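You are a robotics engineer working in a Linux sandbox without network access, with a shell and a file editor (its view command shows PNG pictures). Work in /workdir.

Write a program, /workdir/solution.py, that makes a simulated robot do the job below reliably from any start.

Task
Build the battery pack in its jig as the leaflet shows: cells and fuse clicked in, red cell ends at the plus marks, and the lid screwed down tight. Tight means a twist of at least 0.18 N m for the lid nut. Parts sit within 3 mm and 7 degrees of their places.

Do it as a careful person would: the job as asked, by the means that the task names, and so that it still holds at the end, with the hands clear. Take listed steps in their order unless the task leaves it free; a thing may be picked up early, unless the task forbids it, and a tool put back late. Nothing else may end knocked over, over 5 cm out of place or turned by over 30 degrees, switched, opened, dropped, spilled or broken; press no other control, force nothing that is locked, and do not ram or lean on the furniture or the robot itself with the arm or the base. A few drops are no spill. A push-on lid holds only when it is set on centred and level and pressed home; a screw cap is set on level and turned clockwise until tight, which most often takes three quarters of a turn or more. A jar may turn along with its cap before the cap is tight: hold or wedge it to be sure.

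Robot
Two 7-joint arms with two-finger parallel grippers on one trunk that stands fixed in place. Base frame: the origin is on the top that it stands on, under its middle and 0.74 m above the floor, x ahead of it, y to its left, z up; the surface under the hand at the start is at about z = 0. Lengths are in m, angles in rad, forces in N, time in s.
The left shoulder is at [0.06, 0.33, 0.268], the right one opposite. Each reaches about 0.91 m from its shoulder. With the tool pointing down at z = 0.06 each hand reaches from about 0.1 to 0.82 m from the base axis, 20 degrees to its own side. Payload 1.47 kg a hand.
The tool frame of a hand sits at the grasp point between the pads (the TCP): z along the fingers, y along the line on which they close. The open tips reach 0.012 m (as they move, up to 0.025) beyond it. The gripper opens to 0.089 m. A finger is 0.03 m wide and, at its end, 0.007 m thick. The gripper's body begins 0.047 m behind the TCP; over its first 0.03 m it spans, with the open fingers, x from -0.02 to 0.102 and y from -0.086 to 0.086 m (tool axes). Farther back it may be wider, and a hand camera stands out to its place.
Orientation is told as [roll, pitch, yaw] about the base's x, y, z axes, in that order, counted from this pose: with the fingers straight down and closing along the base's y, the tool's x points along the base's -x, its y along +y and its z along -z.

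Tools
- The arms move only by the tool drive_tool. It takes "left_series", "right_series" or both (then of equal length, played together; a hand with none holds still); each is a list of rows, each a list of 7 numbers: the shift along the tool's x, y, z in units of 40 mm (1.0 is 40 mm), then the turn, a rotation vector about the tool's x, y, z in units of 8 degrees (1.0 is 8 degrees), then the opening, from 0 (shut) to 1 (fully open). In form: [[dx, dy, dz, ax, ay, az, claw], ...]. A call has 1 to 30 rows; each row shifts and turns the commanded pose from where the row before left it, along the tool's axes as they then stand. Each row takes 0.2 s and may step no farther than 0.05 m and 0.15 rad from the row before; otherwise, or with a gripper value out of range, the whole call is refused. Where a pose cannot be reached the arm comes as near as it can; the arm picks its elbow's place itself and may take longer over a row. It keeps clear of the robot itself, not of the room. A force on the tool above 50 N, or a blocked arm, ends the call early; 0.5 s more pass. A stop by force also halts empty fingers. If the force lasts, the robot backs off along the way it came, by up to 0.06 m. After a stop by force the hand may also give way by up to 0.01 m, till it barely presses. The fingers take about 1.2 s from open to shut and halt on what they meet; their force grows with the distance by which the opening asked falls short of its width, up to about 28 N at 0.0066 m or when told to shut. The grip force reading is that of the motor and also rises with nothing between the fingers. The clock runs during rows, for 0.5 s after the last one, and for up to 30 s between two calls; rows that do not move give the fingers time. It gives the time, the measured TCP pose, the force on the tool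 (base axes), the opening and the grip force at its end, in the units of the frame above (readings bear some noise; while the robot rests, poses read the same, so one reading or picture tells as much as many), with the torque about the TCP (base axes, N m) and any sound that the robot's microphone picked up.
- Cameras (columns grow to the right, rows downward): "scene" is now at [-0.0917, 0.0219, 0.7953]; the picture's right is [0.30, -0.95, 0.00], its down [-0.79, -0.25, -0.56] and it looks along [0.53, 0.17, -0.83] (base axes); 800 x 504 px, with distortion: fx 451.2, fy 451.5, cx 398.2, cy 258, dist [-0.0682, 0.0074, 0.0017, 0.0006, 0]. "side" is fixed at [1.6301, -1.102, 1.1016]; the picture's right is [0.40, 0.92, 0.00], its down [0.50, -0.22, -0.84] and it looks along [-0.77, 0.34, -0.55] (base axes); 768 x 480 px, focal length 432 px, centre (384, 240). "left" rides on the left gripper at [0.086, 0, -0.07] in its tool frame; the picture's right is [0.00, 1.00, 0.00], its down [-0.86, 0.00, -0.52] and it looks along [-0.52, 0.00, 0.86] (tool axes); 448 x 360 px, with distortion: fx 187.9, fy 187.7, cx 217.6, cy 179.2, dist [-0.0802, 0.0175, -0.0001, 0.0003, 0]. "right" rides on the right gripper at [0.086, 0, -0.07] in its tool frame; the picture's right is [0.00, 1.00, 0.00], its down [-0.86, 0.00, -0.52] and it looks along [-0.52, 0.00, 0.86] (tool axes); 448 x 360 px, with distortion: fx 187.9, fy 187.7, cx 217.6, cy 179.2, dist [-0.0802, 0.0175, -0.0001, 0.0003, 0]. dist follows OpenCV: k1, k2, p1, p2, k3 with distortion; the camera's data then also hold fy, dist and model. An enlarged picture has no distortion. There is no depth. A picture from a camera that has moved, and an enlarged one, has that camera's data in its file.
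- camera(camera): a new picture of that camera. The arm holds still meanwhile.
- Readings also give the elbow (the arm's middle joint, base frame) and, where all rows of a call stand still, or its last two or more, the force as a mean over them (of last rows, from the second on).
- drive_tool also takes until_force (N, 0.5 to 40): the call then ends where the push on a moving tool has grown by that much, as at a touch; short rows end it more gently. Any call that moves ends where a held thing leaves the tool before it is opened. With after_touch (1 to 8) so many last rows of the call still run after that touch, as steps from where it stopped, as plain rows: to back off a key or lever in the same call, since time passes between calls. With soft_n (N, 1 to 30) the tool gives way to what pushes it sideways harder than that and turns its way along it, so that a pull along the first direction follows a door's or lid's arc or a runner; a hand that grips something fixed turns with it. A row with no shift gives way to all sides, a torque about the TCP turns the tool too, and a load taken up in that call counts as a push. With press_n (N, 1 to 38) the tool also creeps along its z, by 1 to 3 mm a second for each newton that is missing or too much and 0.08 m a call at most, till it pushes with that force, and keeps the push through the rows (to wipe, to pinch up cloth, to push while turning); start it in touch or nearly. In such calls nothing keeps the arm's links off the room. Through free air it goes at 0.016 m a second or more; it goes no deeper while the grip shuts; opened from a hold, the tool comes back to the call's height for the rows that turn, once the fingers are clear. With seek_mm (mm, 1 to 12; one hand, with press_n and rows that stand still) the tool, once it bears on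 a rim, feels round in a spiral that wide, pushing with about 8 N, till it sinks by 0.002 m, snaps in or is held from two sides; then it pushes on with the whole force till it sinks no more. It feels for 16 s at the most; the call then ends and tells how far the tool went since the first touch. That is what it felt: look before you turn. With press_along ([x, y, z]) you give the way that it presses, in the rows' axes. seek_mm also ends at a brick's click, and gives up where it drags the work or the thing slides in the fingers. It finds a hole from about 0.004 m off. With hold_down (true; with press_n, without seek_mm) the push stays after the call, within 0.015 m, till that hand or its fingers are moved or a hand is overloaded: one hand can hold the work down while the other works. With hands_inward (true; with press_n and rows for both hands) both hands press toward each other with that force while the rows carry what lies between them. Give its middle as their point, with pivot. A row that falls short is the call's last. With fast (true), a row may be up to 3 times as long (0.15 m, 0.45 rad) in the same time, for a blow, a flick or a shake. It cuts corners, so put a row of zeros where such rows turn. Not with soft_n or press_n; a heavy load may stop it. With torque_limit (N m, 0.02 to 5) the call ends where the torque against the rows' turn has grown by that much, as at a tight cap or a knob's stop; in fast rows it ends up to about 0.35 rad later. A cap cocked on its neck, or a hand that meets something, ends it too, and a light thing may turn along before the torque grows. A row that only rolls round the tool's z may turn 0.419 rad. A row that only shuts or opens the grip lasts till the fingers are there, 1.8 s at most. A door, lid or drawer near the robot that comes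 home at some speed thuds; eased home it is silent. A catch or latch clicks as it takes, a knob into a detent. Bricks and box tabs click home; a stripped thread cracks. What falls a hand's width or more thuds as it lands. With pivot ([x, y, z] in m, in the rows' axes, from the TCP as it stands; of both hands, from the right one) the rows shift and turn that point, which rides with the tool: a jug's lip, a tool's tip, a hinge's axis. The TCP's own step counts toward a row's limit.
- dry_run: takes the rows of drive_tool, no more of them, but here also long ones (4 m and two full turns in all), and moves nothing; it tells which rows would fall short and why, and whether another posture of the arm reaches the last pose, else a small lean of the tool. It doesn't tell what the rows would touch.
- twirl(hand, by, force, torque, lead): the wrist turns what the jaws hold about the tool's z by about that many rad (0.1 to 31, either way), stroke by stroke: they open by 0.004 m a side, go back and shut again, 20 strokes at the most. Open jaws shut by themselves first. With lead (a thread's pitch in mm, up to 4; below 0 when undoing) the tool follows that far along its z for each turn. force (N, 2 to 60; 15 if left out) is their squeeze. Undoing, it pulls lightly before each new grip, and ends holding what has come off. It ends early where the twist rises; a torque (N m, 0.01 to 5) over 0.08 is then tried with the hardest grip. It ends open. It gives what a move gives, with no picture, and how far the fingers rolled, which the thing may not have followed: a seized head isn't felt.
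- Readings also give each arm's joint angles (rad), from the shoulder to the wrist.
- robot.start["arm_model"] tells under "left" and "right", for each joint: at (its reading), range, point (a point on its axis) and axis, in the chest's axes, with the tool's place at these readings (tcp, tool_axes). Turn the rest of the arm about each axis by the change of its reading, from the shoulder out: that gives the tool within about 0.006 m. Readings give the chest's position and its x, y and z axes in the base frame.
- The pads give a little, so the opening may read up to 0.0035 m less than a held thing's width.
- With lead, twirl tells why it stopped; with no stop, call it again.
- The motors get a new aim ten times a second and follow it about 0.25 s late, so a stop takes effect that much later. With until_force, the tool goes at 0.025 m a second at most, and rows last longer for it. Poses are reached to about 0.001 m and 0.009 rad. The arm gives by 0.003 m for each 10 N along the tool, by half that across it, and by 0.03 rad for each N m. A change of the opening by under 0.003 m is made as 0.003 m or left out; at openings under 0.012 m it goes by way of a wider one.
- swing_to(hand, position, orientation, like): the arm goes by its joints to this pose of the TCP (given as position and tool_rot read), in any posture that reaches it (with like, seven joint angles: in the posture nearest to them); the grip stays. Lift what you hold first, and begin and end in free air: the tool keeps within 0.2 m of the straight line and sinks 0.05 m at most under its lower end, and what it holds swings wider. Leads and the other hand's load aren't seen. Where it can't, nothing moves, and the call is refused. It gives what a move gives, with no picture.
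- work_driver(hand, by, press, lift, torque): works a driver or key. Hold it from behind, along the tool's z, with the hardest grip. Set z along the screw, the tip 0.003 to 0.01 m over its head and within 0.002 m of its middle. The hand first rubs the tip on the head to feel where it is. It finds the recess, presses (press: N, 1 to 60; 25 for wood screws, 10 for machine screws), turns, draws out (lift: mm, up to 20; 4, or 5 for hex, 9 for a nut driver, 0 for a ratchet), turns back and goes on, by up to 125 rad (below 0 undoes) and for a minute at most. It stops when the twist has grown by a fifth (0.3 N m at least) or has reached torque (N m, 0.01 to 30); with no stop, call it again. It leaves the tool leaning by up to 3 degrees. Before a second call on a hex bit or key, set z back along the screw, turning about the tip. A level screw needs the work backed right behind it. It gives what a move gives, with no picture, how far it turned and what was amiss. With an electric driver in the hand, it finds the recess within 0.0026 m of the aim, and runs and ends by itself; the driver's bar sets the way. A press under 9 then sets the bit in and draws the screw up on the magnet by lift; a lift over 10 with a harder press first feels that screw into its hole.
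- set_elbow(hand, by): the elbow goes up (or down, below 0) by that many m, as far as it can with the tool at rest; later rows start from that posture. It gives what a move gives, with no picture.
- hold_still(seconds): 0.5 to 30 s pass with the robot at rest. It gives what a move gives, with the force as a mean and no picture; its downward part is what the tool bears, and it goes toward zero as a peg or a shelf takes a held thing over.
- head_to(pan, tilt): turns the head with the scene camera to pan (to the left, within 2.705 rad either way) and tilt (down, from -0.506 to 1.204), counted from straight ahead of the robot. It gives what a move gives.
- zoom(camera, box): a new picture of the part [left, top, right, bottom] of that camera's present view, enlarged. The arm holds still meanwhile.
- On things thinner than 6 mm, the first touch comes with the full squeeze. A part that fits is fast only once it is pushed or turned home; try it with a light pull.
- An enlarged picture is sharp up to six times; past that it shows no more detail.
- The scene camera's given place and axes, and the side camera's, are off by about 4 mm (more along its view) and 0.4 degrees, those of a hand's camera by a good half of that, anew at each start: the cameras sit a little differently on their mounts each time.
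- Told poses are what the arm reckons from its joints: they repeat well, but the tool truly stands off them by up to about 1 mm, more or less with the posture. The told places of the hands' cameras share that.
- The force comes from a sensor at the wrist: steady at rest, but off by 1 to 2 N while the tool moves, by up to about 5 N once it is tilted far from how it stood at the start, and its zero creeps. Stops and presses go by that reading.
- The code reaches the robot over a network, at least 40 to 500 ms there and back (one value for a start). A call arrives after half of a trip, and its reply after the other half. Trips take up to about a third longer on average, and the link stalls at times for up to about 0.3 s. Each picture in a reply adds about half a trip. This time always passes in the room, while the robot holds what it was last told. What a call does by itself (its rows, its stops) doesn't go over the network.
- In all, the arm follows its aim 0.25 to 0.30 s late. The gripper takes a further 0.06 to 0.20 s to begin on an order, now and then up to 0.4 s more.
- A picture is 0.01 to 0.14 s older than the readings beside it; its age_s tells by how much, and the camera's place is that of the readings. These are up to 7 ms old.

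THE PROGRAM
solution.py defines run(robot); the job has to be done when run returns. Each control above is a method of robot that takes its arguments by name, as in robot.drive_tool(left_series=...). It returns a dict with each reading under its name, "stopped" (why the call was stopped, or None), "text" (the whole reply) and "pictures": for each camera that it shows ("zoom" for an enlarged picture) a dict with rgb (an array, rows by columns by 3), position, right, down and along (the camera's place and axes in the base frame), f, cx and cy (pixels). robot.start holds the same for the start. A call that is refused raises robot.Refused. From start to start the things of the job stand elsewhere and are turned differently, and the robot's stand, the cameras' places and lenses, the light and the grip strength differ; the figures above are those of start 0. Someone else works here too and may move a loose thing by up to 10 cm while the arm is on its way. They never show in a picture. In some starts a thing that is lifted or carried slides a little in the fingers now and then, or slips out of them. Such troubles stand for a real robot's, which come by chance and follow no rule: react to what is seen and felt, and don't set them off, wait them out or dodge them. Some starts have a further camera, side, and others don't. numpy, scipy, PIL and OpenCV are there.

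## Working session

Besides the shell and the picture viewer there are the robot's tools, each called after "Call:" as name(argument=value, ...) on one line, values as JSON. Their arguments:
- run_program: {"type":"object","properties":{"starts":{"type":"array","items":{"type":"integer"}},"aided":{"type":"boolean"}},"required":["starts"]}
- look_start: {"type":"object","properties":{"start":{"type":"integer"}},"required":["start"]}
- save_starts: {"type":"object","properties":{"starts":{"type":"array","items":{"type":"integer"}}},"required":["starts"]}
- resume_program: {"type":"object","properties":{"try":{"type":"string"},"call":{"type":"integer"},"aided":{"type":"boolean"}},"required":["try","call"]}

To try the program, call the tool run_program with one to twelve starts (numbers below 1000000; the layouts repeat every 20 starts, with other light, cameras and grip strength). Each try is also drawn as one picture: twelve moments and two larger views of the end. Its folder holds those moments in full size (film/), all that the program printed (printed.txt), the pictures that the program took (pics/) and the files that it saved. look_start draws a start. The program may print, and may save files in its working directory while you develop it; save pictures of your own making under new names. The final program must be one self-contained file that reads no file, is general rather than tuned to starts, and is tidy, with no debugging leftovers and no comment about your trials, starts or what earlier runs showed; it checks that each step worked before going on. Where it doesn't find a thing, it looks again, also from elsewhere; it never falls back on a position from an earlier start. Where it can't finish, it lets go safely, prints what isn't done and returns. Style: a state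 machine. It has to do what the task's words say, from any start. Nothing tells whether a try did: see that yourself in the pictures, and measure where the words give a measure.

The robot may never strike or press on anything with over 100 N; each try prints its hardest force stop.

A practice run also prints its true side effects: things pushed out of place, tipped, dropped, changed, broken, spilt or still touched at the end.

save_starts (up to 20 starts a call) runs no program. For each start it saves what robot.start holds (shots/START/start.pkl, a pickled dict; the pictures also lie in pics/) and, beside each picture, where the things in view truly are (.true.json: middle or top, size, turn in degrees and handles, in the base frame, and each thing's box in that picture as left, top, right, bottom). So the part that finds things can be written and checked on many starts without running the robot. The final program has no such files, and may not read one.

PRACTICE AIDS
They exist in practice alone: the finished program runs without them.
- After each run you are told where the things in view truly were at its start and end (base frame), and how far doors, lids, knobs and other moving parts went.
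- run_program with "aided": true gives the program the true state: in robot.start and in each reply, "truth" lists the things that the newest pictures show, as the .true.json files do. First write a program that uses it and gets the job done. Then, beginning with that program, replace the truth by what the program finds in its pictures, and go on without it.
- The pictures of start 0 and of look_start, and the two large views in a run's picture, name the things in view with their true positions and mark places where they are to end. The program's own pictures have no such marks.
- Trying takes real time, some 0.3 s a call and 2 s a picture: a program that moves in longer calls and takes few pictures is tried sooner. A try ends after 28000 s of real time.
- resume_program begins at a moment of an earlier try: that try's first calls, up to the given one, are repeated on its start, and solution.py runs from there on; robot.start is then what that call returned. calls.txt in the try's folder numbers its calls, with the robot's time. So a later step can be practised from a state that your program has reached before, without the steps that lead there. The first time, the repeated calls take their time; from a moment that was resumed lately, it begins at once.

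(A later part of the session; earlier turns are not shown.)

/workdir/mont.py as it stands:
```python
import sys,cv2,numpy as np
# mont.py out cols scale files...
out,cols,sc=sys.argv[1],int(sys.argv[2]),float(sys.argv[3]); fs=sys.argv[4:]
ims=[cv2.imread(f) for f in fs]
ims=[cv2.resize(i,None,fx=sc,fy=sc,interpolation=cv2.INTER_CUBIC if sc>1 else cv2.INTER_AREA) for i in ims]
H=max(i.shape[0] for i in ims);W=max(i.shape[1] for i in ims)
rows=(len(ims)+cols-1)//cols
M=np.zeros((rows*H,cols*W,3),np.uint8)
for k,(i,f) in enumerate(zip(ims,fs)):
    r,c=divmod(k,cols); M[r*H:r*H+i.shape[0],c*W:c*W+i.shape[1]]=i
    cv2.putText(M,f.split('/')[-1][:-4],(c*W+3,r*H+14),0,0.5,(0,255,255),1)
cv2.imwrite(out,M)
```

Call:
run_program(starts=[1,2,3,4,5,6])

```text
start 1: the program ran to its end; ended at 1276 s after 877 calls; force stops 0; side effects: none; picture: runs/016_start1/film.png
truly, at the start (base frame, m): protection board middle [0.232, 0.105, 0.023], turned 180.0 degrees; output module middle [0.213, 0.185, 0.019], turned -180.0 degrees; battery case lid middle [0.487, 0.3, 0.031], turned -180.0 degrees; pack cell middle [0.747, 0.334, 0.017], turned -90.0 degrees; pack cell middle [0.747, 0.297, 0.017], turned 90.0 degrees; pack cell middle [0.747, 0.26, 0.017], turned 90.0 degrees; pack cell middle [0.747, 0.223, 0.017], turned -90.0 degrees; pack cell middle [0.747, 0.186, 0.017], turned 90.0 degrees; pack cell middle [0.747, 0.149, 0.017], turned -90.0 degrees; pack cell middle [0.747, 0.112, 0.017], turned -90.0 degrees; pack cell middle [0.747, 0.075, 0.017], turned 90.0 degrees; lid nut middle [0.242, 0.33, 0.016], turned -180.0 degrees; lid nut middle [0.18, 0.33, 0.016], turned -180.0 degrees; lid nut middle [0.242, 0.265, 0.016], turned -180.0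 degrees; lid nut middle [0.18, 0.265, 0.016], turned -180.0 degrees; battery pack leaflet middle [0.514, -0.098, 0.133], turned -174.0 degrees
truly, at the end (base frame, m): protection board middle [0.349, 0.15, 0.024], turned 180.0 degrees; output module middle [0.303, 0.151, 0.023], turned 179.0 degrees; battery case lid middle [0.475, 0.154, 0.064], turned -179.0 degrees; pack cell middle [0.384, 0.15, 0.023], turned 180.0 degrees; pack cell middle [0.417, 0.15, 0.023], turned 180.0 degrees; pack cell middle [0.45, 0.15, 0.023], turned -180.0 degrees; pack cell middle [0.483, 0.15, 0.023], turned 180.0 degrees; pack cell middle [0.52, 0.131, 0.039], turned 177.0 degrees; pack cell middle [0.549, 0.149, 0.023], turned 180.0 degrees; pack cell middle [0.582, 0.149, 0.023], turned 180.0 degrees; pack cell middle [0.615, 0.149, 0.023], turned 180.0 degrees; pack fuse middle [0.321, 0.171, 0.024], turned 180.0 degrees; lid nut middle [0.643, 0.12, 0.073], turned -41.0 degrees; lid nut middle [0.301, 0.116, 0.047], turned -118.0 degrees; lid nut middle [0.301, 0.184, 0.047], turned -65.0 degrees; lid nut middle [0.65, 0.184, 0.074], turned 180.0 degrees
s asked; the commanded pose now lies on the row's line, as far along as the tool got
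blocked@25.9 [-1.4, -0.7, 3.1]   !! 908.0 [654. 116.  70.] 0.026 stopped in row 3 (left hand): the force on the tool changed by as much as was asked; the commanded pose now lies on the row's line, as far along as the tool got
blocked@25.6 [-1.2, -0.4, 2.8]   !! 917.6 [656. 116.  68.] 0.026 stopped in row 4 (left hand): the force on the tool changed by as much as was asked; the commanded pose now lies on the row's line, as far along as the tool got
blocked@24.0 [-1.3, -0.7, 2.3]   !! 927.4 [652. 116.  68.] 0.026 stopped in row 4 (left hand): the force on the tool changed by as much as was asked; the commanded pose now lies on the row's line, as far along as the tool got
blocked@24.0 [-1.3, -0.3, 2.0] 25.7:0 23.9:1 23.7:4 [-0.7 -0.4 23.7]
   twirl 65 [-3.4  0.4 24.5] [0.024, -0.093, -0.526] : 19.373 strokes: 7
   twirl 127 [-4.3 -0.6 26.4] [0.024, -0.08, -0.528] : 15.708 strokes: 6
nut2 e [-0.2 -0.1  0.3] w 0.026 0.026 | w 0.026   !! 1094.0 [653. 185.  71.] 0.026 stopped in row 4 (left hand): the force on the tool changed by as much as was asked; the commanded pose now lies on the row's line, as far along as the tool got
blocked@26.6 [-2.7, -0.4, 6.5]   !! 1104.3 [654. 183.  71.] 0.026 stopped in row 3 (left hand): the force on the tool changed by as much as was asked; the commanded pose now lies on the row's line, as far along as the tool got
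blocked@26.5 [-2.7, -0.7, 5.4]   !! 1114.1 [653. 185.  70.] 0.026 stopped in row 4 (left hand): the force on the tool changed by as much as was asked; the commanded pose now lies on the row's line, as far along as the tool got
blocked@26.3 [-1.8, -1.4, 5.0]   !! 1123.6 [655. 184.  70.] 0.026 stopped in row 4 (left hand): the force on the tool changed by as much as was asked; the commanded pose now lies on the row's line, as far along as the tool got
blocked@25.6 [-1.6, -0.1, 5.1]   !! 1133.2 [652. 184.  69.] 0.026 stopped in row 4 (left hand): the force on the tool changed by as much as was asked; the commanded pose now lies on the row's line, as far along as the tool got
blocked@25.0 [-2.0, -0.9, 4.6] 25.9:2 24.9:5 [-0.8 -0.2 24.9]
   twirl 1 [ 1.  -5.1 16.6] [0.023, 0.011, 3.135] : 0.0 strokes: 0 stopped: the grip shut on nothing
nut3 e [0.3 0.3 0.8] w 0.026 0.026 | w 0.026 4.6:3 4.6:7 [-0.1 -0.1  4.6]
   twirl 75 [-0.4 -0.1  1.2] [0.005, -0.009, 1.466] : 17.663 strokes: 8 stopped: the twist at the wrist rose to the torque asked for

start 2: the program ran to its end; ended at 1251 s after 736 calls; force stops 0; side effects: none; picture: runs/016_start2/film.png
truly, at the start (base frame, m): protection board middle [0.232, 0.105, 0.023], turned 180.0 degrees; output module middle [0.213, 0.185, 0.019], turned -180.0 degrees; battery case lid middle [0.487, 0.3, 0.031], turned -180.0 degrees; pack cell middle [0.747, 0.334, 0.017], turned -90.0 degrees; pack cell middle [0.747, 0.297, 0.017], turned 90.0 degrees; pack cell middle [0.747, 0.26, 0.017], turned 90.0 degrees; pack cell middle [0.747, 0.223, 0.017], turned -90.0 degrees; pack cell middle [0.747, 0.186, 0.017], turned 90.0 degrees; pack cell middle [0.747, 0.149, 0.017], turned -90.0 degrees; pack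 cell middle [0.747, 0.112, 0.017], turned -90.0 degrees; pack cell middle [0.747, 0.075, 0.017], turned 90.0 degrees; pack fuse middle [0.167, 0.105, 0.02], turned -180.0 degrees; lid nut middle [0.242, 0.33, 0.016], turned -180.0 degrees; lid nut middle [0.18, 0.33, 0.016], turned -180.0 degrees; lid nut middle [0.242, 0.265, 0.016], turned -180.0 degrees; lid nut middle [0.18, 0.265, 0.016], turned -180.0 degrees
truly, at the end (base frame, m): protection board middle [0.35, 0.15, 0.024], turned -180.0 degrees; output module middle [0.303, 0.15, 0.023], turned -179.0 degrees; battery case lid middle [0.478, 0.151, 0.053], turned -180.0 degrees; pack cell middle [0.385, 0.15, 0.023], turned -180.0 degrees; pack cell middle [0.418, 0.15, 0.023], turned 180.0 degrees; pack cell middle [0.451, 0.15, 0.023], turned -180.0 degrees; pack cell middle [0.484, 0.15, 0.023], turned -180.0 degrees; pack cell middle [0.517, 0.15, 0.024], turned -180.0 degrees; pack cell middle [0.734, 0.15, 0.017], turned -89.0 degrees; pack cell middle [0.583, 0.15, 0.023], turned -180.0 degrees; pack cell middle [0.616, 0.15, 0.023], turned 180.0 degrees; pack fuse middle [0.323, 0.171, 0.027], turned -180.0 degrees; lid nut middle [0.654, 0.117, 0.046], turned -115.0 degrees; lid nut middle [0.302, 0.115, 0.05], turned -43.0 degrees; lid nut middle [0.302, 0.183, 0.05], turned -52.0 degrees; lid nut middle [0.654, 0.185, 0.046], turned -115.0 degrees
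:5 [ 0.4  0.1 -0.4]
fuse e [-0.2  0.3  0.8] w 0.0051 0.0051 | w 0.0048 7.3:1 7.2:5 7.1:10 7.0:14 6.6:17 5.7:19 4.8:21 3.3:22 2.2:24 0.5:25 -1.2:23 -1.5:28 -1.5:33 [ 5.9 -1.5 -1.5]
mod e [-0.2  0.3  0.6] w 0.0179 0.0179 | w 0.0179 3.7:2 3.5:8 [-0.1 -0.5  3.5]
lid e [-0.4  1.3  1.4] w 0.0141 0.0141 | w 0.0141   !! 560.8 [476. 150.  63.] 0.0141 stopped in row 12 (left hand): the force on the tool changed by as much as was asked; the commanded pose now lies on the row's line, as far along as the tool got
blocked@8.6 [0.3, -0.3, -0.5]   !! 570.0 [477. 149.  63.] 0.0141 stopped in row 8 (left hand): the force on the tool changed by as much as was asked; the commanded pose now lies on the row's line, as far along as the tool got
blocked@9.2 [0.1, -0.2, -1.9]   !! 579.3 [477. 151.  66.] 0.0141 stopped in row 8 (left hand): the force on the tool changed by as much as was asked; the commanded pose now lies on the row's line, as far along as the tool got
blocked@11.7 [0.5, 0.2, -0.6]   !! 589.3 [477. 150.  62.] 0.0141 stopped in row 11 (left hand): the force on the tool changed by as much as was asked; the commanded pose now lies on the row's line, as far along as the tool got
blocked@7.4 [-0.2, -0.5, -1.8]   !! 598.1 [476. 151.  67.] 0.0141 stopped in row 6 (left hand): the force on the tool changed by as much as was asked; the commanded pose now lies on the row's line, as far along as the tool got
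blocked@12.4 [1.1, 0.0, -2.3] 15.9:-2 14.1:-1 12.0:-2 9.8:-2 8.1:-2 7.1:0 7.0:6 [-0.4 -0.4  7. ]
nut0 e [0.1 0.4 0.6] w 0.0259 0.0259 | w 0.0259 6.0:5 [ 0.2 -0.8  6. ]
   twirl 66 [0.5 0.  7.1] [0.0, -0.003, -1.059] : 19.897 strokes: 7
   twirl 128 [0.2 0.2 7.8] [-0.015, -0.007, -0.904] : 15.533 strokes: 6
nut1 e [0.  0.4 0.4] w 0.0259 0.0259 | w 0.0259 4.3:-1 4.3:3 [0.3 0.3 4.3]
   twirl 65 [ 1.5 -0.1  0.8] [-0.005, -0.009, -0.359] : 19.199 strokes: 7
   twirl 102 [0.1 0.3 0.6] [-0.003, 0.018, 1.522] : 4.712 strokes: 4 stopped: the twist at the wrist rose to the torque asked for
nut2 e [ 0.3 -0.2  0.2] w 0.0259 0.0259 | w 0.0259 4.3:-1 4.3:3 4.3:6 [ 0.1 -0.5  4.3]
   twirl 65 [0.7 0.3 2.9] [0.0, -0.012, -0.354] : 19.199 strokes: 7
   twirl 102 [ 0.  -0.3  2.5] [-0.014, 0.0, 1.524] : 4.73 strokes: 4 stopped: the twist at the wrist rose to the torque asked for
nut3 e [0.2 0.2 0.4] w 0.0259 0.0259 | w 0.0259 6.2:5 [0.1 0.3 6.2]
   twirl 66 [ 1.1 -0.4  5.4] [-0.01, -0.007, -1.218] : 20.071 strokes: 7
   twirl 130 [ 0.2 -1.3  4.9] [-0.009, -0.004, -1.049] : 15.533 strokes: 6

start 3: the program ran to its end; ended at 1464 s after 784 calls; force stops 0; side effects: none; picture: runs/016_start3/film.png
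truly, at the start (base frame, m): protection board middle [0.232, 0.105, 0.023], turned 180.0 degrees; output module middle [0.213, 0.185, 0.019], turned -180.0 degrees; battery case lid middle [0.487, 0.3, 0.031], turned -180.0 degrees; pack cell middle [0.747, 0.334, 0.017], turned -90.0 degrees; pack cell middle [0.747, 0.297, 0.017], turned 90.0 degrees; pack cell middle [0.747, 0.26, 0.017], turned 90.0 degrees; pack cell middle [0.747, 0.223, 0.017], turned -90.0 degrees; pack cell middle [0.747, 0.186, 0.017], turned 90.0 degrees; pack cell middle [0.747, 0.149, 0.017], turned -90.0 degrees; pack cell middle [0.747, 0.112, 0.017], turned -90.0 degrees; pack cell middle [0.747, 0.075, 0.017], turned 90.0 degrees; lid nut middle [0.242, 0.33, 0.016], turned -180.0 degrees; lid nut middle [0.18, 0.33, 0.016], turned -180.0 degrees; lid nut middle [0.242, 0.265, 0.016], turned -180.0 degrees; lid nut middle [0.18, 0.265, 0.016], turned -180.0 degrees; battery pack leaflet middle [0.44, -0.091, 0.133], turned 178.0 degrees
truly, at the end (base frame, m): protection board middle [0.349, 0.15, 0.024], turned -180.0 degrees; output module middle [0.302, 0.15, 0.023], turned 180.0 degrees; battery case lid middle [0.488, 0.298, 0.031], turned 180.0 degrees; pack cell middle [0.384, 0.15, 0.023], turned 180.0 degrees; pack cell middle [0.417, 0.15, 0.023], turned 179.0 degrees; pack cell middle [0.45, 0.15, 0.023], turned -180.0 degrees; pack cell middle [0.483, 0.15, 0.024], turned 180.0 degrees; pack cell middle [0.516, 0.15, 0.023], turned 180.0 degrees; pack cell middle [0.549, 0.15, 0.023], turned 180.0 degrees; pack cell middle [0.582, 0.149, 0.023], turned 180.0 degrees; pack cell middle [0.615, 0.149, 0.023], turned 179.0 degrees; pack fuse middle [0.321, 0.171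, 0.024], turned 179.0 degrees; lid nut middle [0.653, 0.115, 0.045], turned -179.0 degrees; lid nut middle [0.301, 0.116, 0.045], turned -179.0 degrees; lid nut middle [0.301, 0.184, 0.045], turned 180.0 degrees; lid nut middle [0.653, 0.183, 0.045], turned 180.0 degrees
1.6  0.3] w 0.0184 0.0184 | w 0.0184 8.4:1 7.5:4 6.2:6 6.1:11 1.5:4 heard: snap [ 0.6 -0.8  1.5]
board e [-0.2 -0.3  0.1] w 0.0221 0.0221 | w 0.0221   !! 629.0 [350. 150.  30.] 0.0221 stopped in row 10 (left hand): the force on the tool changed by as much as was asked; the commanded pose now lies on the row's line, as far along as the tool got
blocked@5.6 [-0.4, 0.7, -0.5]   !! 640.5 [350. 150.  35.] 0.0221 stopped in row 6 (left hand): the force on the tool changed by as much as was asked; the commanded pose now lies on the row's line, as far along as the tool got
blocked@9.8 [-0.3, 0.8, 0.0]   !! 646.5 [350. 151.  28.] 0.0221 stopped in row 11 (left hand): the force on the tool changed by as much as was asked; the commanded pose now lies on the row's line, as far along as the tool got
blocked@3.1 [-0.4, 0.5, 0.3] 3.0:3 2.9:8 [0.5 0.2 2.9]
fuse e [-1.2  0.2  1.3] w 0.0051 0.0048 | w 0.0048 7.4:1 6.2:3 5.4:6 4.9:9 3.9:12 3.3:16 -0.6:12 heard: snap [ 1.3 -1.  -0.6]
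mod e [-0.4  0.1  0.6] w 0.018 0.018 | w 0.018 2.0:-0 0.5:0 -0.9:4 -0.9:9 [ 0.4 -0.4 -0.9]
  !! 787.3 [487. 301. 104.] 0.0 stopped in row 3 (left hand): the held thing left the tool; the commanded pose is now the measured one
lid e [-0.6 -0.8 -0.4] w 0.0139 0.0 | w 0.0 1.0:0 -1.3:-0 -3.5:0 -5.3:0 -7.2:-0 -9.4:-0 -11.4:0 -13.6:-0 -14.7:-0 -16.6:-0 -18.5:-0 -20.4:1 -20.5:4 -20.7:8 [  0.4  -0.6 -20.7]
nut0 e [-0.1  0.1 -0.1] w 0.0258 0.0258 | w 0.0258 4.3:3 [0.4 0.2 4.3]
   twirl 66 [ 0.1  0.1 -0.4] [0.002, 0.004, -1.057] : 19.897 strokes: 7
   twirl 104 [ 0.   0.8 -1.7] [0.005, 0.012, 0.382] : 5.306 strokes: 4 stopped: the twist at the wrist rose to the torque asked for
nut1 e [ 0.4 -0.4  0.1] w 0.0258 0.0258 | w 0.0258 5.1:1 5.1:5 [0.8 0.2 5.1]
   twirl 66 [-0.2  0.8  1.9] [0.005, -0.002, -0.354] : 19.199 strokes: 7
   twirl 111 [-0.4  1.1  0.4] [-0.012, 0.0, 2.746] : 6.318 strokes: 5 stopped: the twist at the wrist rose to the torque asked for
nut2 e [ 0.3 -0.5  0.7] w 0.0258 0.0258 | w 0.0258 4.8:0 4.8:4 [0.9 0.7 4.8]
   twirl 66 [-1.7  1.3 -1. ] [0.008, 0.011, -0.362] : 19.199 strokes: 7
   twirl 103 [-0.4  1.  -1.5] [0.014, 0.002, 0.394] : 5.812 strokes: 4 stopped: the twist at the wrist rose to the torque asked for
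nut3 e [ 0.1 -0.2  0.6] w 0.0258 0.0258 | w 0.0258 4.1:-2 4.0:6 [0.2 0.  4. ]
   twirl 66 [-0.6  2.   0.3] [-0.004, 0.014, -1.23] : 20.071 strokes: 7
   twirl 104 [-0.1  1.1 -1.1] [0.012, 0.005, 0.401] : 5.306 strokes: 4 stopped: the twist at the wrist rose to the torque asked for

start 4: the program ran to its end; ended at 1598 s after 919 calls; force stops 0; side effects: none; picture: runs/016_start4/film.png
truly, at the start (base frame, m): protection board middle [0.232, 0.105, 0.023], turned 180.0 degrees; output module middle [0.213, 0.185, 0.019], turned -180.0 degrees; battery case lid middle [0.487, 0.3, 0.031], turned -180.0 degrees; pack cell middle [0.747, 0.334, 0.017], turned -90.0 degrees; pack cell middle [0.747, 0.297, 0.017], turned 90.0 degrees; pack cell middle [0.747, 0.26, 0.017], turned 90.0 degrees; pack cell middle [0.747, 0.223, 0.017], turned -90.0 degrees; pack cell middle [0.747, 0.186, 0.017], turned 90.0 degrees; pack cell middle [0.747, 0.149, 0.017], turned -90.0 degrees; pack cell middle [0.747, 0.112, 0.017], turned -90.0 degrees; pack cell middle [0.747, 0.075, 0.017], turned 90.0 degrees; pack fuse middle [0.167, 0.105, 0.02], turned -180.0 degrees; lid nut middle [0.242, 0.33, 0.016], turned -180.0 degrees; lid nut middle [0.18, 0.33, 0.016], turned -180.0 degrees; lid nut middle [0.242, 0.265, 0.016], turned -180.0 degrees; lid nut middle [0.18, 0.265, 0.016], turned -180.0 degrees
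truly, at the end (base frame, m): protection board middle [0.35, 0.15, 0.024], turned 180.0 degrees; output module middle [0.304, 0.15, 0.023], turned 180.0 degrees; battery case lid middle [0.476, 0.151, 0.063], turned -180.0 degrees; pack cell middle [0.385, 0.15, 0.023], turned 180.0 degrees; pack cell middle [0.418, 0.15, 0.023], turned 180.0 degrees; pack cell middle [0.452, 0.15, 0.03], turned 180.0 degrees; pack cell middle [0.484, 0.15, 0.023], turned 180.0 degrees; pack cell middle [0.517, 0.15, 0.023], turned 180.0 degrees; pack cell middle [0.55, 0.15, 0.023], turned 180.0 degrees; pack cell middle [0.583, 0.15, 0.023], turned 180.0 degrees; pack cell middle [0.616, 0.15, 0.023], turned 180.0 degrees; pack fuse middle [0.321, 0.171, 0.024], turned 180.0 degrees; lid nut middle [0.638, 0.123, 0.07], turned -48.0 degrees; lid nut middle [0.302, 0.116, 0.047], turned -129.0 degrees; lid nut middle [0.302, 0.184, 0.047], turned -119.0 degrees; lid nut middle [0.647, 0.186, 0.071], turned 2.0 degrees
line, as far along as the tool got
blocked@24.8 [-0.5, 0.5, 1.9]   !! 1071.8 [653. 118.  68.] 0.026 stopped in row 4 (left hand): the force on the tool changed by as much as was asked; the commanded pose now lies on the row's line, as far along as the tool got
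blocked@24.2 [0.0, 0.1, 1.9]   !! 1082.6 [655. 116.  68.] 0.026 stopped in row 2 (left hand): the force on the tool changed by as much as was asked; the commanded pose now lies on the row's line, as far along as the tool got
blocked@24.3 [0.5, 0.2, 0.4]   !! 1093.8 [651. 117.  67.] 0.026 stopped in row 4 (left hand): the force on the tool changed by as much as was asked; the commanded pose now lies on the row's line, as far along as the tool got
blocked@23.6 [-0.1, 0.3, 1.6] 26.3:0 24.2:0 23.7:3 23.7:5 [-1.2  0.2 23.7]
   twirl 65 [-6.2  1.5 24.3] [0.0, -0.087, -0.532] : 19.373 strokes: 7
   twirl 127 [-8.7  2.4 26.8] [-0.005, -0.085, -0.54] : 15.708 strokes: 6
nut2 e [-0.5  0.1 -0.2] w 0.026 0.026 | w 0.026   !! 1279.2 [653. 184.  69.] 0.026 stopped in row 4 (left hand): the force on the tool changed by as much as was asked; the commanded pose now lies on the row's line, as far along as the tool got
blocked@25.0 [-0.7, 0.8, 3.3]   !! 1290.4 [653. 184.  68.] 0.026 stopped in row 4 (left hand): the force on the tool changed by as much as was asked; the commanded pose now lies on the row's line, as far along as the tool got
blocked@24.4 [-0.2, 1.2, 2.4]   !! 1301.5 [653. 186.  67.] 0.026 stopped in row 2 (left hand): the force on the tool changed by as much as was asked; the commanded pose now lies on the row's line, as far along as the tool got
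blocked@23.8 [-0.1, -0.1, 2.0]   !! 1312.6 [654. 184.  67.] 0.026 stopped in row 4 (left hand): the force on the tool changed by as much as was asked; the commanded pose now lies on the row's line, as far along as the tool got
blocked@23.6 [-0.3, 0.9, 2.1]   !! 1323.7 [651. 184.  67.] 0.026 stopped in row 3 (left hand): the force on the tool changed by as much as was asked; the commanded pose now lies on the row's line, as far along as the tool got
blocked@23.0 [0.0, 0.0, 1.6] 25.2:0 22.8:0 22.7:4 [-1.3  0.2 22.7]
   twirl 66 [-2.3  1.2 24.9] [-0.01, 0.004, -0.36] : 19.199 strokes: 7
   twirl 129 [-3.   1.7 29.3] [-0.011, 0.011, -0.363] : 15.708 strokes: 6
nut3 e [ 0.1 -0.1  0.7] w 0.026 0.026 | w 0.026 3.9:3 3.9:6 [ 0.7 -0.1  3.9]
   twirl 75 [0.9 1.2 1.4] [-0.002, -0.008, 1.278] : 18.047 strokes: 8 stopped: the twist at the wrist rose to the torque asked for

start 5: the program ran to its end; ended at 1380 s after 870 calls; force stops 0; side effects: none; picture: runs/016_start5/film.png
truly, at the start (base frame, m): protection board middle [0.232, 0.105, 0.023], turned -180.0 degrees; output module middle [0.213, 0.185, 0.019], turned -180.0 degrees; battery case lid middle [0.487, 0.3, 0.031], turned -180.0 degrees; pack cell middle [0.747, 0.335, 0.017], turned -90.0 degrees; pack cell middle [0.747, 0.298, 0.017], turned 90.0 degrees; pack cell middle [0.747, 0.261, 0.017], turned 90.0 degrees; pack cell middle [0.747, 0.224, 0.017], turned -90.0 degrees; pack cell middle [0.747, 0.187, 0.017], turned 90.0 degrees; pack cell middle [0.747, 0.15, 0.017], turned -90.0 degrees; pack cell middle [0.747, 0.113, 0.017], turned -90.0 degrees; pack cell middle [0.747, 0.076, 0.017], turned 90.0 degrees; pack fuse middle [0.167, 0.105, 0.02], turned -180.0 degrees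; lid nut middle [0.242, 0.33, 0.016], turned -180.0 degrees; lid nut middle [0.18, 0.33, 0.016], turned -180.0 degrees; lid nut middle [0.242, 0.265, 0.016], turned -180.0 degrees; lid nut middle [0.18, 0.265, 0.016], turned -180.0 degrees
truly, at the end (base frame, m): protection board middle [0.35, 0.151, 0.024], turned 180.0 degrees; output module middle [0.304, 0.151, 0.023], turned 180.0 degrees; battery case lid middle [0.476, 0.15, 0.059], turned 180.0 degrees; pack cell middle [0.748, 0.336, 0.017], turned -90.0 degrees; pack cell middle [0.418, 0.15, 0.023], turned 180.0 degrees; pack cell middle [0.451, 0.15, 0.023], turned 179.0 degrees; pack cell middle [0.484, 0.15, 0.023], turned 180.0 degrees; pack cell middle [0.517, 0.15, 0.03], turned -179.0 degrees; pack cell middle [0.701, 0.18, 0.017], turned 14.0 degrees; pack cell middle [0.583, 0.15, 0.024], turned 180.0 degrees; pack cell middle [0.616, 0.15, 0.023], turned 180.0 degrees; pack fuse middle [0.321, 0.172, 0.024], turned 180.0 degrees; lid nut middle [0.657, 0.121, 0.064], turned -2.0 degrees; lid nut middle [0.302, 0.117, 0.046], turned 104.0 degrees; lid nut middle [0.302, 0.185, 0.046], turned 104.0 degrees; lid nut middle [0.649, 0.188, 0.064], turned 1.0 degrees
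got
blocked@17.9 [-0.2, -0.5, 0.4]   !! 904.9 [653. 118.  62.] 0.0261 stopped in row 4 (left hand): the force on the tool changed by as much as was asked; the commanded pose now lies on the row's line, as far along as the tool got
blocked@17.6 [0.5, -1.3, 0.3]   !! 912.3 [654. 116.  62.] 0.0261 stopped in row 4 (left hand): the force on the tool changed by as much as was asked; the commanded pose now lies on the row's line, as far along as the tool got
blocked@17.4 [0.4, -0.9, 0.5]   !! 915.6 [652. 117.  61.] 0.0261 stopped in row 2 (left hand): the force on the tool changed by as much as was asked; the commanded pose now lies on the row's line, as far along as the tool got
blocked@17.0 [0.4, -0.8, 0.7] 19.5:-0 17.3:-0 17.1:2 17.1:5 [-1.1  0.8 17.1]
   twirl 64 [ 1.8  2.4 21.1] [-0.014, -0.001, -0.351] : 19.199 strokes: 7
   twirl 126 [ 3.2  5.6 24.1] [-0.019, -0.003, -0.361] : 15.708 strokes: 6
nut2 e [-0.6 -0.4  0.1] w 0.0261 0.0261 | w 0.0252   !! 1091.8 [652. 184.  62.] 0.0252 stopped in row 3 (left hand): the force on the tool changed by as much as was asked; the commanded pose now lies on the row's line, as far along as the tool got
blocked@17.8 [0.2, -0.9, 0.6]   !! 1100.0 [652. 183.  61.] 0.0252 stopped in row 4 (left hand): the force on the tool changed by as much as was asked; the commanded pose now lies on the row's line, as far along as the tool got
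blocked@17.5 [0.2, -0.9, 0.4]   !! 1107.1 [653. 186.  61.] 0.0252 stopped in row 3 (left hand): the force on the tool changed by as much as was asked; the commanded pose now lies on the row's line, as far along as the tool got
blocked@17.2 [0.4, -0.8, 0.7]   !! 1113.3 [653. 184.  61.] 0.0252 stopped in row 4 (left hand): the force on the tool changed by as much as was asked; the commanded pose now lies on the row's line, as far along as the tool got
blocked@17.2 [0.2, -0.6, 0.4]   !! 1118.7 [652. 184.  61.] 0.0252 stopped in row 3 (left hand): the force on the tool changed by as much as was asked; the commanded pose now lies on the row's line, as far along as the tool got
blocked@16.9 [-0.4, -0.9, 0.4] 19.9:-0 17.6:0 17.0:2 16.9:6 [-1.3  0.4 16.9]
   twirl 64 [ 1.4  2.1 16.7] [0.011, -0.005, -0.361] : 19.199 strokes: 7
   twirl 125 [ 0.8  2.  19.1] [0.009, -0.009, -0.367] : 15.708 strokes: 6
nut3 e [-0.1 -0.5  0.7] w 0.0261 0.0261 | w 0.0261 4.4:0 4.4:6 [ 0.5 -0.4  4.4]
   twirl 74 [1.1 0.2 2.7] [0.009, -0.004, -0.933] : 19.722 strokes: 8 stopped: the twist at the wrist rose to the torque asked for

start 6: the program ran to its end; ended at 1122 s after 662 calls; force stops 0; side effects: none; picture: runs/016_start6/film.png
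truly, at the start (base frame, m): protection board middle [0.232, 0.105, 0.023], turned 180.0 degrees; output module middle [0.213, 0.185, 0.019], turned -180.0 degrees; battery case lid middle [0.487, 0.3, 0.031], turned -180.0 degrees; pack cell middle [0.747, 0.334, 0.017], turned -90.0 degrees; pack cell middle [0.747, 0.297, 0.017], turned 90.0 degrees; pack cell middle [0.747, 0.26, 0.017], turned 90.0 degrees; pack cell middle [0.747, 0.223, 0.017], turned -90.0 degrees; pack cell middle [0.747, 0.186, 0.017], turned 90.0 degrees; pack cell middle [0.747, 0.149, 0.017], turned -90.0 degrees; pack cell middle [0.747, 0.112, 0.017], turned -90.0 degrees; pack cell middle [0.747, 0.075, 0.017], turned 90.0 degrees; lid nut middle [0.242, 0.33, 0.016], turned -180.0 degrees; lid nut middle [0.18, 0.33, 0.016], turned -180.0 degrees; lid nut middle [0.242, 0.265, 0.016], turned -180.0 degrees; lid nut middle [0.18, 0.265, 0.016], turned -180.0 degrees; battery pack leaflet middle [0.445, -0.105, 0.133], turned -173.0 degrees
truly, at the end (base frame, m): protection board middle [0.349, 0.151, 0.024], turned 180.0 degrees; output module middle [0.303, 0.15, 0.023], turned 180.0 degrees; battery case lid middle [0.488, 0.301, 0.031], turned -180.0 degrees; pack cell middle [0.384, 0.151, 0.023], turned -180.0 degrees; pack cell middle [0.417, 0.151, 0.023], turned -180.0 degrees; pack cell middle [0.45, 0.151, 0.023], turned 180.0 degrees; pack cell middle [0.749, 0.224, 0.017], turned -90.0 degrees; pack cell middle [0.516, 0.151, 0.023], turned -180.0 degrees; pack cell middle [0.549, 0.151, 0.024], turned -180.0 degrees; pack cell middle [0.582, 0.151, 0.023], turned 180.0 degrees; pack cell middle [0.615, 0.151, 0.023], turned 180.0 degrees; pack fuse middle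 [0.321, 0.172, 0.024], turned 180.0 degrees; lid nut middle [0.653, 0.117, 0.045], turned -166.0 degrees; lid nut middle [0.301, 0.117, 0.045], turned 180.0 degrees; lid nut middle [0.301, 0.185, 0.045], turned 179.0 degrees; lid nut middle [0.653, 0.185, 0.045], turned -180.0 degrees
 stopped in row 3 (left hand): the held thing left the tool; the commanded pose is now the measured one
cell4 e [-0.4  0.7 -0.2] w 0.0184 0.0 | w 0.0 8.2:-1 5.7:-0 4.7:-0 2.6:0 0.1:-0 -1.0:-0 -1.1:4 -1.3:9 -1.4:14 -1.5:18 -1.6:23 -1.6:28 -1.9:33 [ 0.3 -0.7 -1.9]
  !! 253.6 [483. 149.  25.] 0.004 stopped in row 4 (left hand): the held thing left the tool; the commanded pose is now the measured one
cell5 e [ 0.2  0.1 -0.2] w 0.0184 0.0184 | w 0.0184 8.7:-1 7.5:0 6.8:4 5.9:6 3.8:5 0.6:2 heard: snap [0.5 0.1 0.6]
cell6 e [ 0.4  0.8 -0.2] w 0.0184 0.0184 | w 0.0184 9.9:-1 7.2:1 6.7:4 5.3:7 4.4:8 0.9:4 heard: snap [0.6 0.2 0.9]
cell7 e [ 0.   0.9 -0.1] w 0.0184 0.0184 | w 0.018 9.2:-1 7.1:-0 6.5:1 5.5:4 2.7:4 0.6:3 heard: snap [ 0.4 -0.4  0.6]
board e [0.1 0.2 1.1] w 0.022 0.022 | w 0.022 -0.3:-1 -0.4:4 -0.3:8 [ 0.9 -0.2 -0.3]
fuse e [0.1 0.  0. ] w 0.0049 0.0049 | w 0.0049 7.0:1 6.0:3 5.1:6 4.6:8 3.3:10 1.0:9 heard: snap [ 1.  -0.2  1. ]
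mod e [0.2 0.1 0.4] w 0.018 0.018 | w 0.018 2.4:-1 -0.0:-0 -0.5:2 -0.5:8 [ 0.8 -0.4 -0.5]
  !! 523.4 [487. 301. 105.] 0.0 stopped in row 3 (left hand): the held thing left the tool; the commanded pose is now the measured one
lid e [0.1 0.  0.7] w 0.014 0.0 | w 0.0 -0.2:-0 -2.1:-1 -4.2:-1 -5.2:-1 -8.1:-0 -10.3:-0 -12.4:-0 -13.3:-0 -16.0:-0 -17.8:-0 -19.8:-0 -21.9:-1 -24.2:-0 -25.3:-1 -27.6:-1 -29.6:-0 [ -0.5  -0.3 -29.6]
nut0 e [-0.1 -0.1  0. ] w 0.0259 0.0259 | w 0.0259 4.6:0 4.6:6 [-0.   0.2  4.6]
   twirl 64 [0.7 0.3 2.7] [0.011, 0.005, -1.056] : 19.897 strokes: 7
   twirl 101 [0.5 0.5 1.5] [0.0, -0.003, 0.379] : 5.428 strokes: 4 stopped: the twist at the wrist rose to the torque asked for
nut1 e [ 0.9 -0.2 -0.1] w 0.0259 0.0259 | w 0.0252 4.1:-0 4.1:4 [ 0.4 -0.2  4.1]
   twirl 64 [-0.4  1.   2.5] [0.0, -0.007, -0.353] : 19.199 strokes: 7
   twirl 100 [-0.1  0.9  1.6] [-0.007, -0.005, 0.622] : 5.533 strokes: 4 stopped: the twist at the wrist rose to the torque asked for
nut2 e [ 0.2 -0.8  0.1] w 0.0259 0.0259 | w 0.0259 4.5:2 4.5:4 [-0.1 -0.1  4.5]
   twirl 65 [ 0.9  0.1 -0.4] [0.012, -0.007, -0.354] : 19.199 strokes: 7
   twirl 108 [ 0.6  0.3 -0.9] [-0.012, 0.014, 2.733] : 6.301 strokes: 5 stopped: the twist at the wrist rose to the torque asked for
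nut3 e [-0.3 -0.1  0.2] w 0.0259 0.0259 | w 0.0259 4.6:3 4.6:9 [ 0.4 -0.1  4.6]
   twirl 65 [0.3 0.7 3. ] [0.009, 0.002, -1.222] : 20.071 strokes: 7
   twirl 101 [0.3 0.2 1.3] [-0.002, -0.004, 0.372] : 5.358 strokes: 4 stopped: the twist at the wrist rose to the torque asked for
```

```bash
cd /workdir; du -sh runs; for s in 1 2 3 4 5 6; do echo "== $s"; python3 - <<EOF
import re
t=open('runs/016_start$s/printed.txt').read()
t=re.sub(r'  !! [^\n]*changed by as much[^\n]*\n','',t)
t=re.sub(r'stopped in row \d+ \(left hand\): ','',t).replace('; the commanded pose is now the measured one','')
for l in t.split('\n'):
    if l.startswith('nut0'): break
    if l.startswith('cell') and 'snap' in l and 'blocked' not in l and '!!' not in l:
        f=[float(x.split(':')[1]) for x in l.split() if re.match(r'-?[\d.]+:',x)]
        print(l[:5],'ok',max(f),end='; '); continue
    if l.startswith(('board','fuse','mod')) : l=l[:6]+l[l.find('|'):]
    print('\n'+l[:260],end=' ')
print()
EOF
done
```

```text
922M	runs
== 1

cell0 e [ 0.5  0.2 -0. ] w 0.0185 0.0185 | w 0.0185 blocked@14.8 [0.3, -0.1, 0.5] 8.6:-0 7.4:1 6.6:3 5.7:5 3.8:5 0.5:3 heard: snap [ 0.3 -0.6  0.5] cell1 ok 7.0; cell2 ok 8.0; 
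cell3 e [ 1.   0.9 -0.4] w 0.0179 0.0179 | w 0.0179 blocked@20.2 [-0.3, 0.0, 0.3] blocked@20.3 [0.0, 0.4, 0.2] blocked@20.0 [-0.1, 0.2, 0.2] blocked@19.6 [-0.1, 0.2, 0.1] blocked@19.3 [0.1, 0.2, 0.3] 21.8:-0 20.7:-0 19.2:2 18.0:3 15.5:3 13.3:3 11.3:3 8.7:2 7.7 cell4 ok 6.0; cell5 ok 6.0; 
cell6 e [ 1.1  1.2 -0.4] w 0.0185 0.0185 | w 0.0185 blocked@14.6 [-0.1, 0.0, 0.7] 8.6:-0 6.7:2 6.2:4 5.0:7 3.4:6 1.6:10 -0.4:9 heard: snap [ 0.6 -0.4 -0.4] cell7 ok 11.0; 
board | w 0.0221 blocked@6.4 [0.5, -0.2, 0.2] blocked@6.7 [0.2, -0.4, 0.7] blocked@6.1 [0.5, -0.3, 0.4] 2.0:1 -0.5:1 -0.6:6 [ 1.2 -0.1 -0.6] 
fuse e| w 0.0048 7.1:3 6.9:5 5.8:8 5.3:13 4.4:16 3.5:18 0.4:15 heard: snap [ 1.2 -1.3  0.4] 
mod e | w 0.0179 2.0:0 -0.1:0 -0.5:5 -0.5:10 [ 0.2 -0.6 -0.5] 
lid e [0.1 0.6 0.1] w 0.014 0.014 | w 0.014 blocked@18.3 [0.5, 0.1, 0.8] blocked@16.7 [0.1, -0.3, 0.6] blocked@17.9 [0.0, -0.1, 0.7] blocked@17.3 [0.2, 0.4, -0.1] blocked@16.7 [0.3, -0.4, 2.0] 19.7:-1 17.8:2 17.5:3 16.3:4 15.4:6 [-0.2 -2.2 15.4] 
== 2
cell0 ok 9.0; cell1 ok 8.0; 
  !! 138.5 [748. 150.  79.] 0.0 the held thing left the tool 
cell2 e [ 1.   1.3 -0.8] w 0.0182 0.0 | w 0.0 8.2:0 6.0:-0 4.1:-0 1.8:-0 -0.2:0 -1.3:2 -1.4:7 -1.4:10 -1.5:15 -1.6:17 -1.7:22 -2.0:26 -2.1:30 [ 1.1 -0.9 -2.1] 
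  !! 174.8 [550. 147.  25.] 0.0038 the held thing left the tool cell3 ok 8.0; cell4 ok 6.0; cell5 ok 9.0; cell6 ok 5.0; cell7 ok 5.0; 
board | w 0.0221 1.8:-0 -0.4:0 -0.4:5 [ 0.4  0.1 -0.4] 
fuse e| w 0.0048 7.3:1 7.2:5 7.1:10 7.0:14 6.6:17 5.7:19 4.8:21 3.3:22 2.2:24 0.5:25 -1.2:23 -1.5:28 -1.5:33 [ 5.9 -1.5 -1.5] 
mod e | w 0.0179 3.7:2 3.5:8 [-0.1 -0.5  3.5] 
lid e [-0.4  1.3  1.4] w 0.0141 0.0141 | w 0.0141 blocked@8.6 [0.3, -0.3, -0.5] blocked@9.2 [0.1, -0.2, -1.9] blocked@11.7 [0.5, 0.2, -0.6] blocked@7.4 [-0.2, -0.5, -1.8] blocked@12.4 [1.1, 0.0, -2.3] 15.9:-2 14.1:-1 12.0:-2 9.8:-2 8.1:-2 7.1:0 7.0:6 [-0.4 -0. 
== 3

cell0 e [ 0.5  1.2 -0.5] w 0.0184 0.0184 | w 0.0184 blocked@15.5 [0.0, -0.1, 0.1] blocked@15.2 [-0.2, 0.2, 0.8] 8.1:0 7.8:2 6.6:5 5.5:6 5.5:9 2.7:7 0.6:7 heard: snap [-0.   1.7  0.6] cell1 ok 10.0; cell2 ok 8.0; 
cell3 e [ 0.2  1.3 -1. ] w 0.0184 0.0184 | w 0.0184 blocked@14.9 [-0.4, 0.1, 0.4] blocked@14.9 [-0.2, 0.0, 0.4] 7.8:0 7.2:2 5.9:5 4.3:4 3.5:6 0.5:5 heard: snap [0.5 1.6 0.5] cell4 ok 14.0; 
cell5 e [-0.8  1.4  0.1] w 0.0184 0.0184 | w 0.0184 blocked@15.9 [-0.6, 0.6, 0.8] blocked@15.7 [0.2, 0.1, 0.4] blocked@15.8 [-0.1, 0.4, 0.5] blocked@15.5 [-0.1, 0.5, 0.9] 8.5:1 8.1:4 7.6:7 6.5:10 3.9:8 1.4:7 heard: snap [0.5 2.5 1.4] 
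cell6 e [0.2 1.7 1. ] w 0.0184 0.0184 | w 0.0184 blocked@17.0 [-0.3, 0.6, 0.6] blocked@16.8 [-0.2, 0.7, 0.6] 9.4:3 8.6:7 7.1:6 5.3:9 5.3:13 2.4:11 2.3:15 0.9:17 heard: snap [0.6 1.8 0.9] cell7 ok 11.0; 
board | w 0.0221 blocked@5.6 [-0.4, 0.7, -0.5] blocked@9.8 [-0.3, 0.8, 0.0] blocked@3.1 [-0.4, 0.5, 0.3] 3.0:3 2.9:8 [0.5 0.2 2.9] 
fuse e| w 0.0048 7.4:1 6.2:3 5.4:6 4.9:9 3.9:12 3.3:16 -0.6:12 heard: snap [ 1.3 -1.  -0.6] 
mod e | w 0.018 2.0:-0 0.5:0 -0.9:4 -0.9:9 [ 0.4 -0.4 -0.9] 
  !! 787.3 [487. 301. 104.] 0.0 the held thing left the tool 
lid e [-0.6 -0.8 -0.4] w 0.0139 0.0 | w 0.0 1.0:0 -1.3:-0 -3.5:0 -5.3:0 -7.2:-0 -9.4:-0 -11.4:0 -13.6:-0 -14.7:-0 -16.6:-0 -18.5:-0 -20.4:1 -20.5:4 -20.7:8 [  0.4  -0.6 -20.7] 
== 4

cell0 e [ 0.8  1.2 -0. ] w 0.0184 0.0184 | w 0.0184 blocked@15.3 [0.0, -0.5, 0.6] blocked@15.0 [0.2, -0.5, 0.6] 8.0:-0 7.2:2 6.7:5 6.1:7 4.6:8 0.7:4 heard: snap [-0.1  1.   0.7] 
cell1 e [-0.   1.3 -1.2] w 0.0184 0.0184 | w 0.0184 blocked@14.0 [0.1, -0.3, 0.7] blocked@14.1 [-0.2, -0.4, 1.1] 6.8:0 6.6:2 5.8:6 4.5:8 4.5:11 1.9:9 -0.8:10 heard: snap [ 0.4  0.1 -0.8] 
cell2 e [ 0.   1.2 -0.6] w 0.0184 0.0184 | w 0.0181 blocked@14.3 [0.0, -0.6, 1.2] blocked@14.4 [0.5, -0.8, 0.8] 8.1:0 6.3:1 5.8:4 4.9:7 4.3:9 4.2:14 0.6:10 -1.4:12 heard: snap [ 0.9  0.5 -1.4] cell3 ok 6.0; 
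cell4 e [ 0.5  1.4 -1. ] w 0.0184 0.0184 | w 0.0184 blocked@14.3 [0.1, -0.3, 0.6] blocked@14.3 [0.4, -0.2, 1.0] 8.4:-0 7.6:-0 6.3:2 5.1:4 3.0:4 1.1:3 -0.7:6 heard: snap [ 0.8  0.9 -0.7] 
cell5 e [-0.4  1.1 -1.1] w 0.0181 0.0181 | w 0.0181 blocked@14.1 [0.7, -0.3, 0.3] blocked@14.2 [0.8, -0.2, 0.6] blocked@14.3 [0.3, -0.4, 0.2] blocked@14.2 [0.0, -0.1, 0.7] blocked@14.3 [0.3, -0.6, 0.2] 16.9:-0 15.5:-0 14.2:2 14.0:7 13.9:9 12.0:10 10.5:11 8.8:1 cell6 ok 5.0; cell7 ok 8.0; 
board | w 0.022 0.3:0 -0.3:3 -0.3:6 [ 0.7  0.2 -0.3] 
fuse e| w 0.0047 7.1:3 6.1:5 5.7:10 5.3:13 4.2:16 3.2:19 3.1:24 -0.4:21 heard: snap [ 1.3 -1.3 -0.4] 
mod e | w 0.0181 1.3:0 0.1:1 -0.7:6 [ 0.5  0.3 -0.7] 
lid e [-0.4  0.3  0.2] w 0.0141 0.0141 | w 0.0141 blocked@15.9 [0.7, 0.2, 0.8] blocked@16.0 [0.6, -0.2, 0.7] blocked@15.9 [0.1, 0.3, 1.2] blocked@15.7 [0.2, -0.1, 0.6] blocked@15.6 [0.7, -0.2, 0.7] 18.6:-1 16.4:-1 15.6:1 15.4:4 15.1:8 [-0.1 -0.2 15.1] 
== 5
cell0 ok 6.0; cell1 ok 8.0; 
cell2 e [ 0.4  0.7 -0.5] w 0.0183 0.0183 |   !! 147.0 [646. 149.  80.] 0.0 the held thing left the tool 
w 0.0 8.0:-0 6.0:-0 4.4:-0 2.4:-0 -0.0:-0 -1.6:1 -1.7:4 -1.8:9 -2.0:13 -2.1:17 -2.2:21 -2.2:26 -2.2:30 [ 1.  -0.7 -2.2] 
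cell3 e [2.3 0.6 0.3] w 0.018 0.018 | w 0.018 blocked@15.4 [-0.2, -0.2, 1.2] blocked@15.2 [-0.2, -0.6, 1.5] blocked@15.3 [-0.4, -0.4, 1.0] blocked@15.5 [-0.2, -0.2, 1.0] blocked@15.3 [-0.1, -0.5, 0.3] 18.7:-0 16.0:-0 15.5:1 15.3:6 15.0:10 13.5:11 11.5:10 9.5:1 
cell4 e [-0.1  1.7 -0.1] w 0.0183 0.0183 | w 0.0183 blocked@15.1 [0.7, 0.2, -0.1] blocked@14.9 [0.9, -0.1, 0.0] 8.0:-1 6.8:2 5.9:4 3.8:4 1.6:3 0.1:6 heard: snap [0.8 0.8 0.1] cell5 ok 7.0; cell6 ok 7.0; 
  !! 475.7 [748. 334.  28.] 0.0 the held thing left the tool 
cell7 e [ 1.1  1.1 -0.5] w 0.0183 0.0 | w 0.0 7.3:-0 6.1:-1 3.4:-0 0.9:-0 -0.5:-0 -1.6:4 -1.7:8 -1.8:13 -1.9:19 -2.0:24 -2.1:30 -2.2:35 [ 0.3 -1.4 -2.2] 
  !! 503.2 [385. 147.  24.] 0.0039 the held thing left the tool 
board | w 0.0219 blocked@5.7 [0.6, -0.3, 0.0] blocked@6.8 [0.2, -0.4, 0.3] 0.8:-0 -0.4:2 -0.4:5 -0.4:8 [ 0.6  0.4 -0.4] 
fuse e| w 0.0048 7.4:2 6.1:4 5.5:7 4.5:9 2.5:10 0.6:10 heard: snap [0.4 0.1 0.6] 
mod e | w 0.018 1.5:-1 -0.2:-0 -0.7:6 [ 0.6  0.2 -0.7] 
lid e [-1.6  1.3  0.2] w 0.0141 0.0141 | w 0.0141 blocked@12.0 [-0.4, -0.9, 0.3] blocked@11.9 [-0.6, -0.6, 0.2] blocked@12.0 [-0.2, -0.8, 0.1] blocked@11.9 [-0.3, -1.0, 0.2] blocked@12.0 [-0.3, -0.8, 0.1] 14.9:-1 12.4:-1 11.9:0 11.6:4 10.8:7 [-0.1  0.1 10.8] 
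== 6
cell0 ok 9.0; cell1 ok 4.0; cell2 ok 6.0; 
cell3 e [ 1.8  0.1 -0.2] w 0.0184 0.0184 | w 0.018 blocked@14.2 [0.1, 0.0, -0.1] 8.7:-1 6.8:0 6.1:2 5.4:5 3.1:4 0.1:3 heard: snap [ 0.5 -0.7  0.1] 
  !! 219.8 [747. 224.  28.] 0.0 the held thing left the tool 
  !! 220.9 [747. 224.  65.] 0.0 the held thing left the tool 
cell4 e [-0.4  0.7 -0.2] w 0.0184 0.0 | w 0.0 8.2:-1 5.7:-0 4.7:-0 2.6:0 0.1:-0 -1.0:-0 -1.1:4 -1.3:9 -1.4:14 -1.5:18 -1.6:23 -1.6:28 -1.9:33 [ 0.3 -0.7 -1.9] 
  !! 253.6 [483. 149.  25.] 0.004 the held thing left the tool cell5 ok 6.0; cell6 ok 8.0; cell7 ok 4.0; 
board | w 0.022 -0.3:-1 -0.4:4 -0.3:8 [ 0.9 -0.2 -0.3] 
fuse e| w 0.0049 7.0:1 6.0:3 5.1:6 4.6:8 3.3:10 1.0:9 heard: snap [ 1.  -0.2  1. ] 
mod e | w 0.018 2.4:-1 -0.0:-0 -0.5:2 -0.5:8 [ 0.8 -0.4 -0.5] 
  !! 523.4 [487. 301. 105.] 0.0 the held thing left the tool 
lid e [0.1 0.  0.7] w 0.014 0.0 | w 0.0 -0.2:-0 -2.1:-1 -4.2:-1 -5.2:-1 -8.1:-0 -10.3:-0 -12.4:-0 -13.3:-0 -16.0:-0 -17.8:-0 -19.8:-0 -21.9:-1 -24.2:-0 -25.3:-1 -27.6:-1 -29.6:-0 [ -0.5  -0.3 -29.6] 
```

```bash
cd /workdir && df -h . | tail -1; du -sh runs/016_start1/*; o=runs/016_start; python3 mont.py tmp/m.png 4 1 ${o}1/out/cell3_{0hov,1held,2wide,3near}.png ${o}4/out/cell5_{0hov,1held,2wide,3near}.png ${o}5/out/cell3_{0hov,1held,2wide,3near}.png
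```

```text
/dev/vda        252G  2.4G   79G   3% /
20K	runs/016_start1/calls.txt
4.3M	runs/016_start1/film
1.6M	runs/016_start1/film.png
85M	runs/016_start1/out
30M	runs/016_start1/pics
8.0K	runs/016_start1/printed.txt
4.0K	runs/016_start1/solution.py
```

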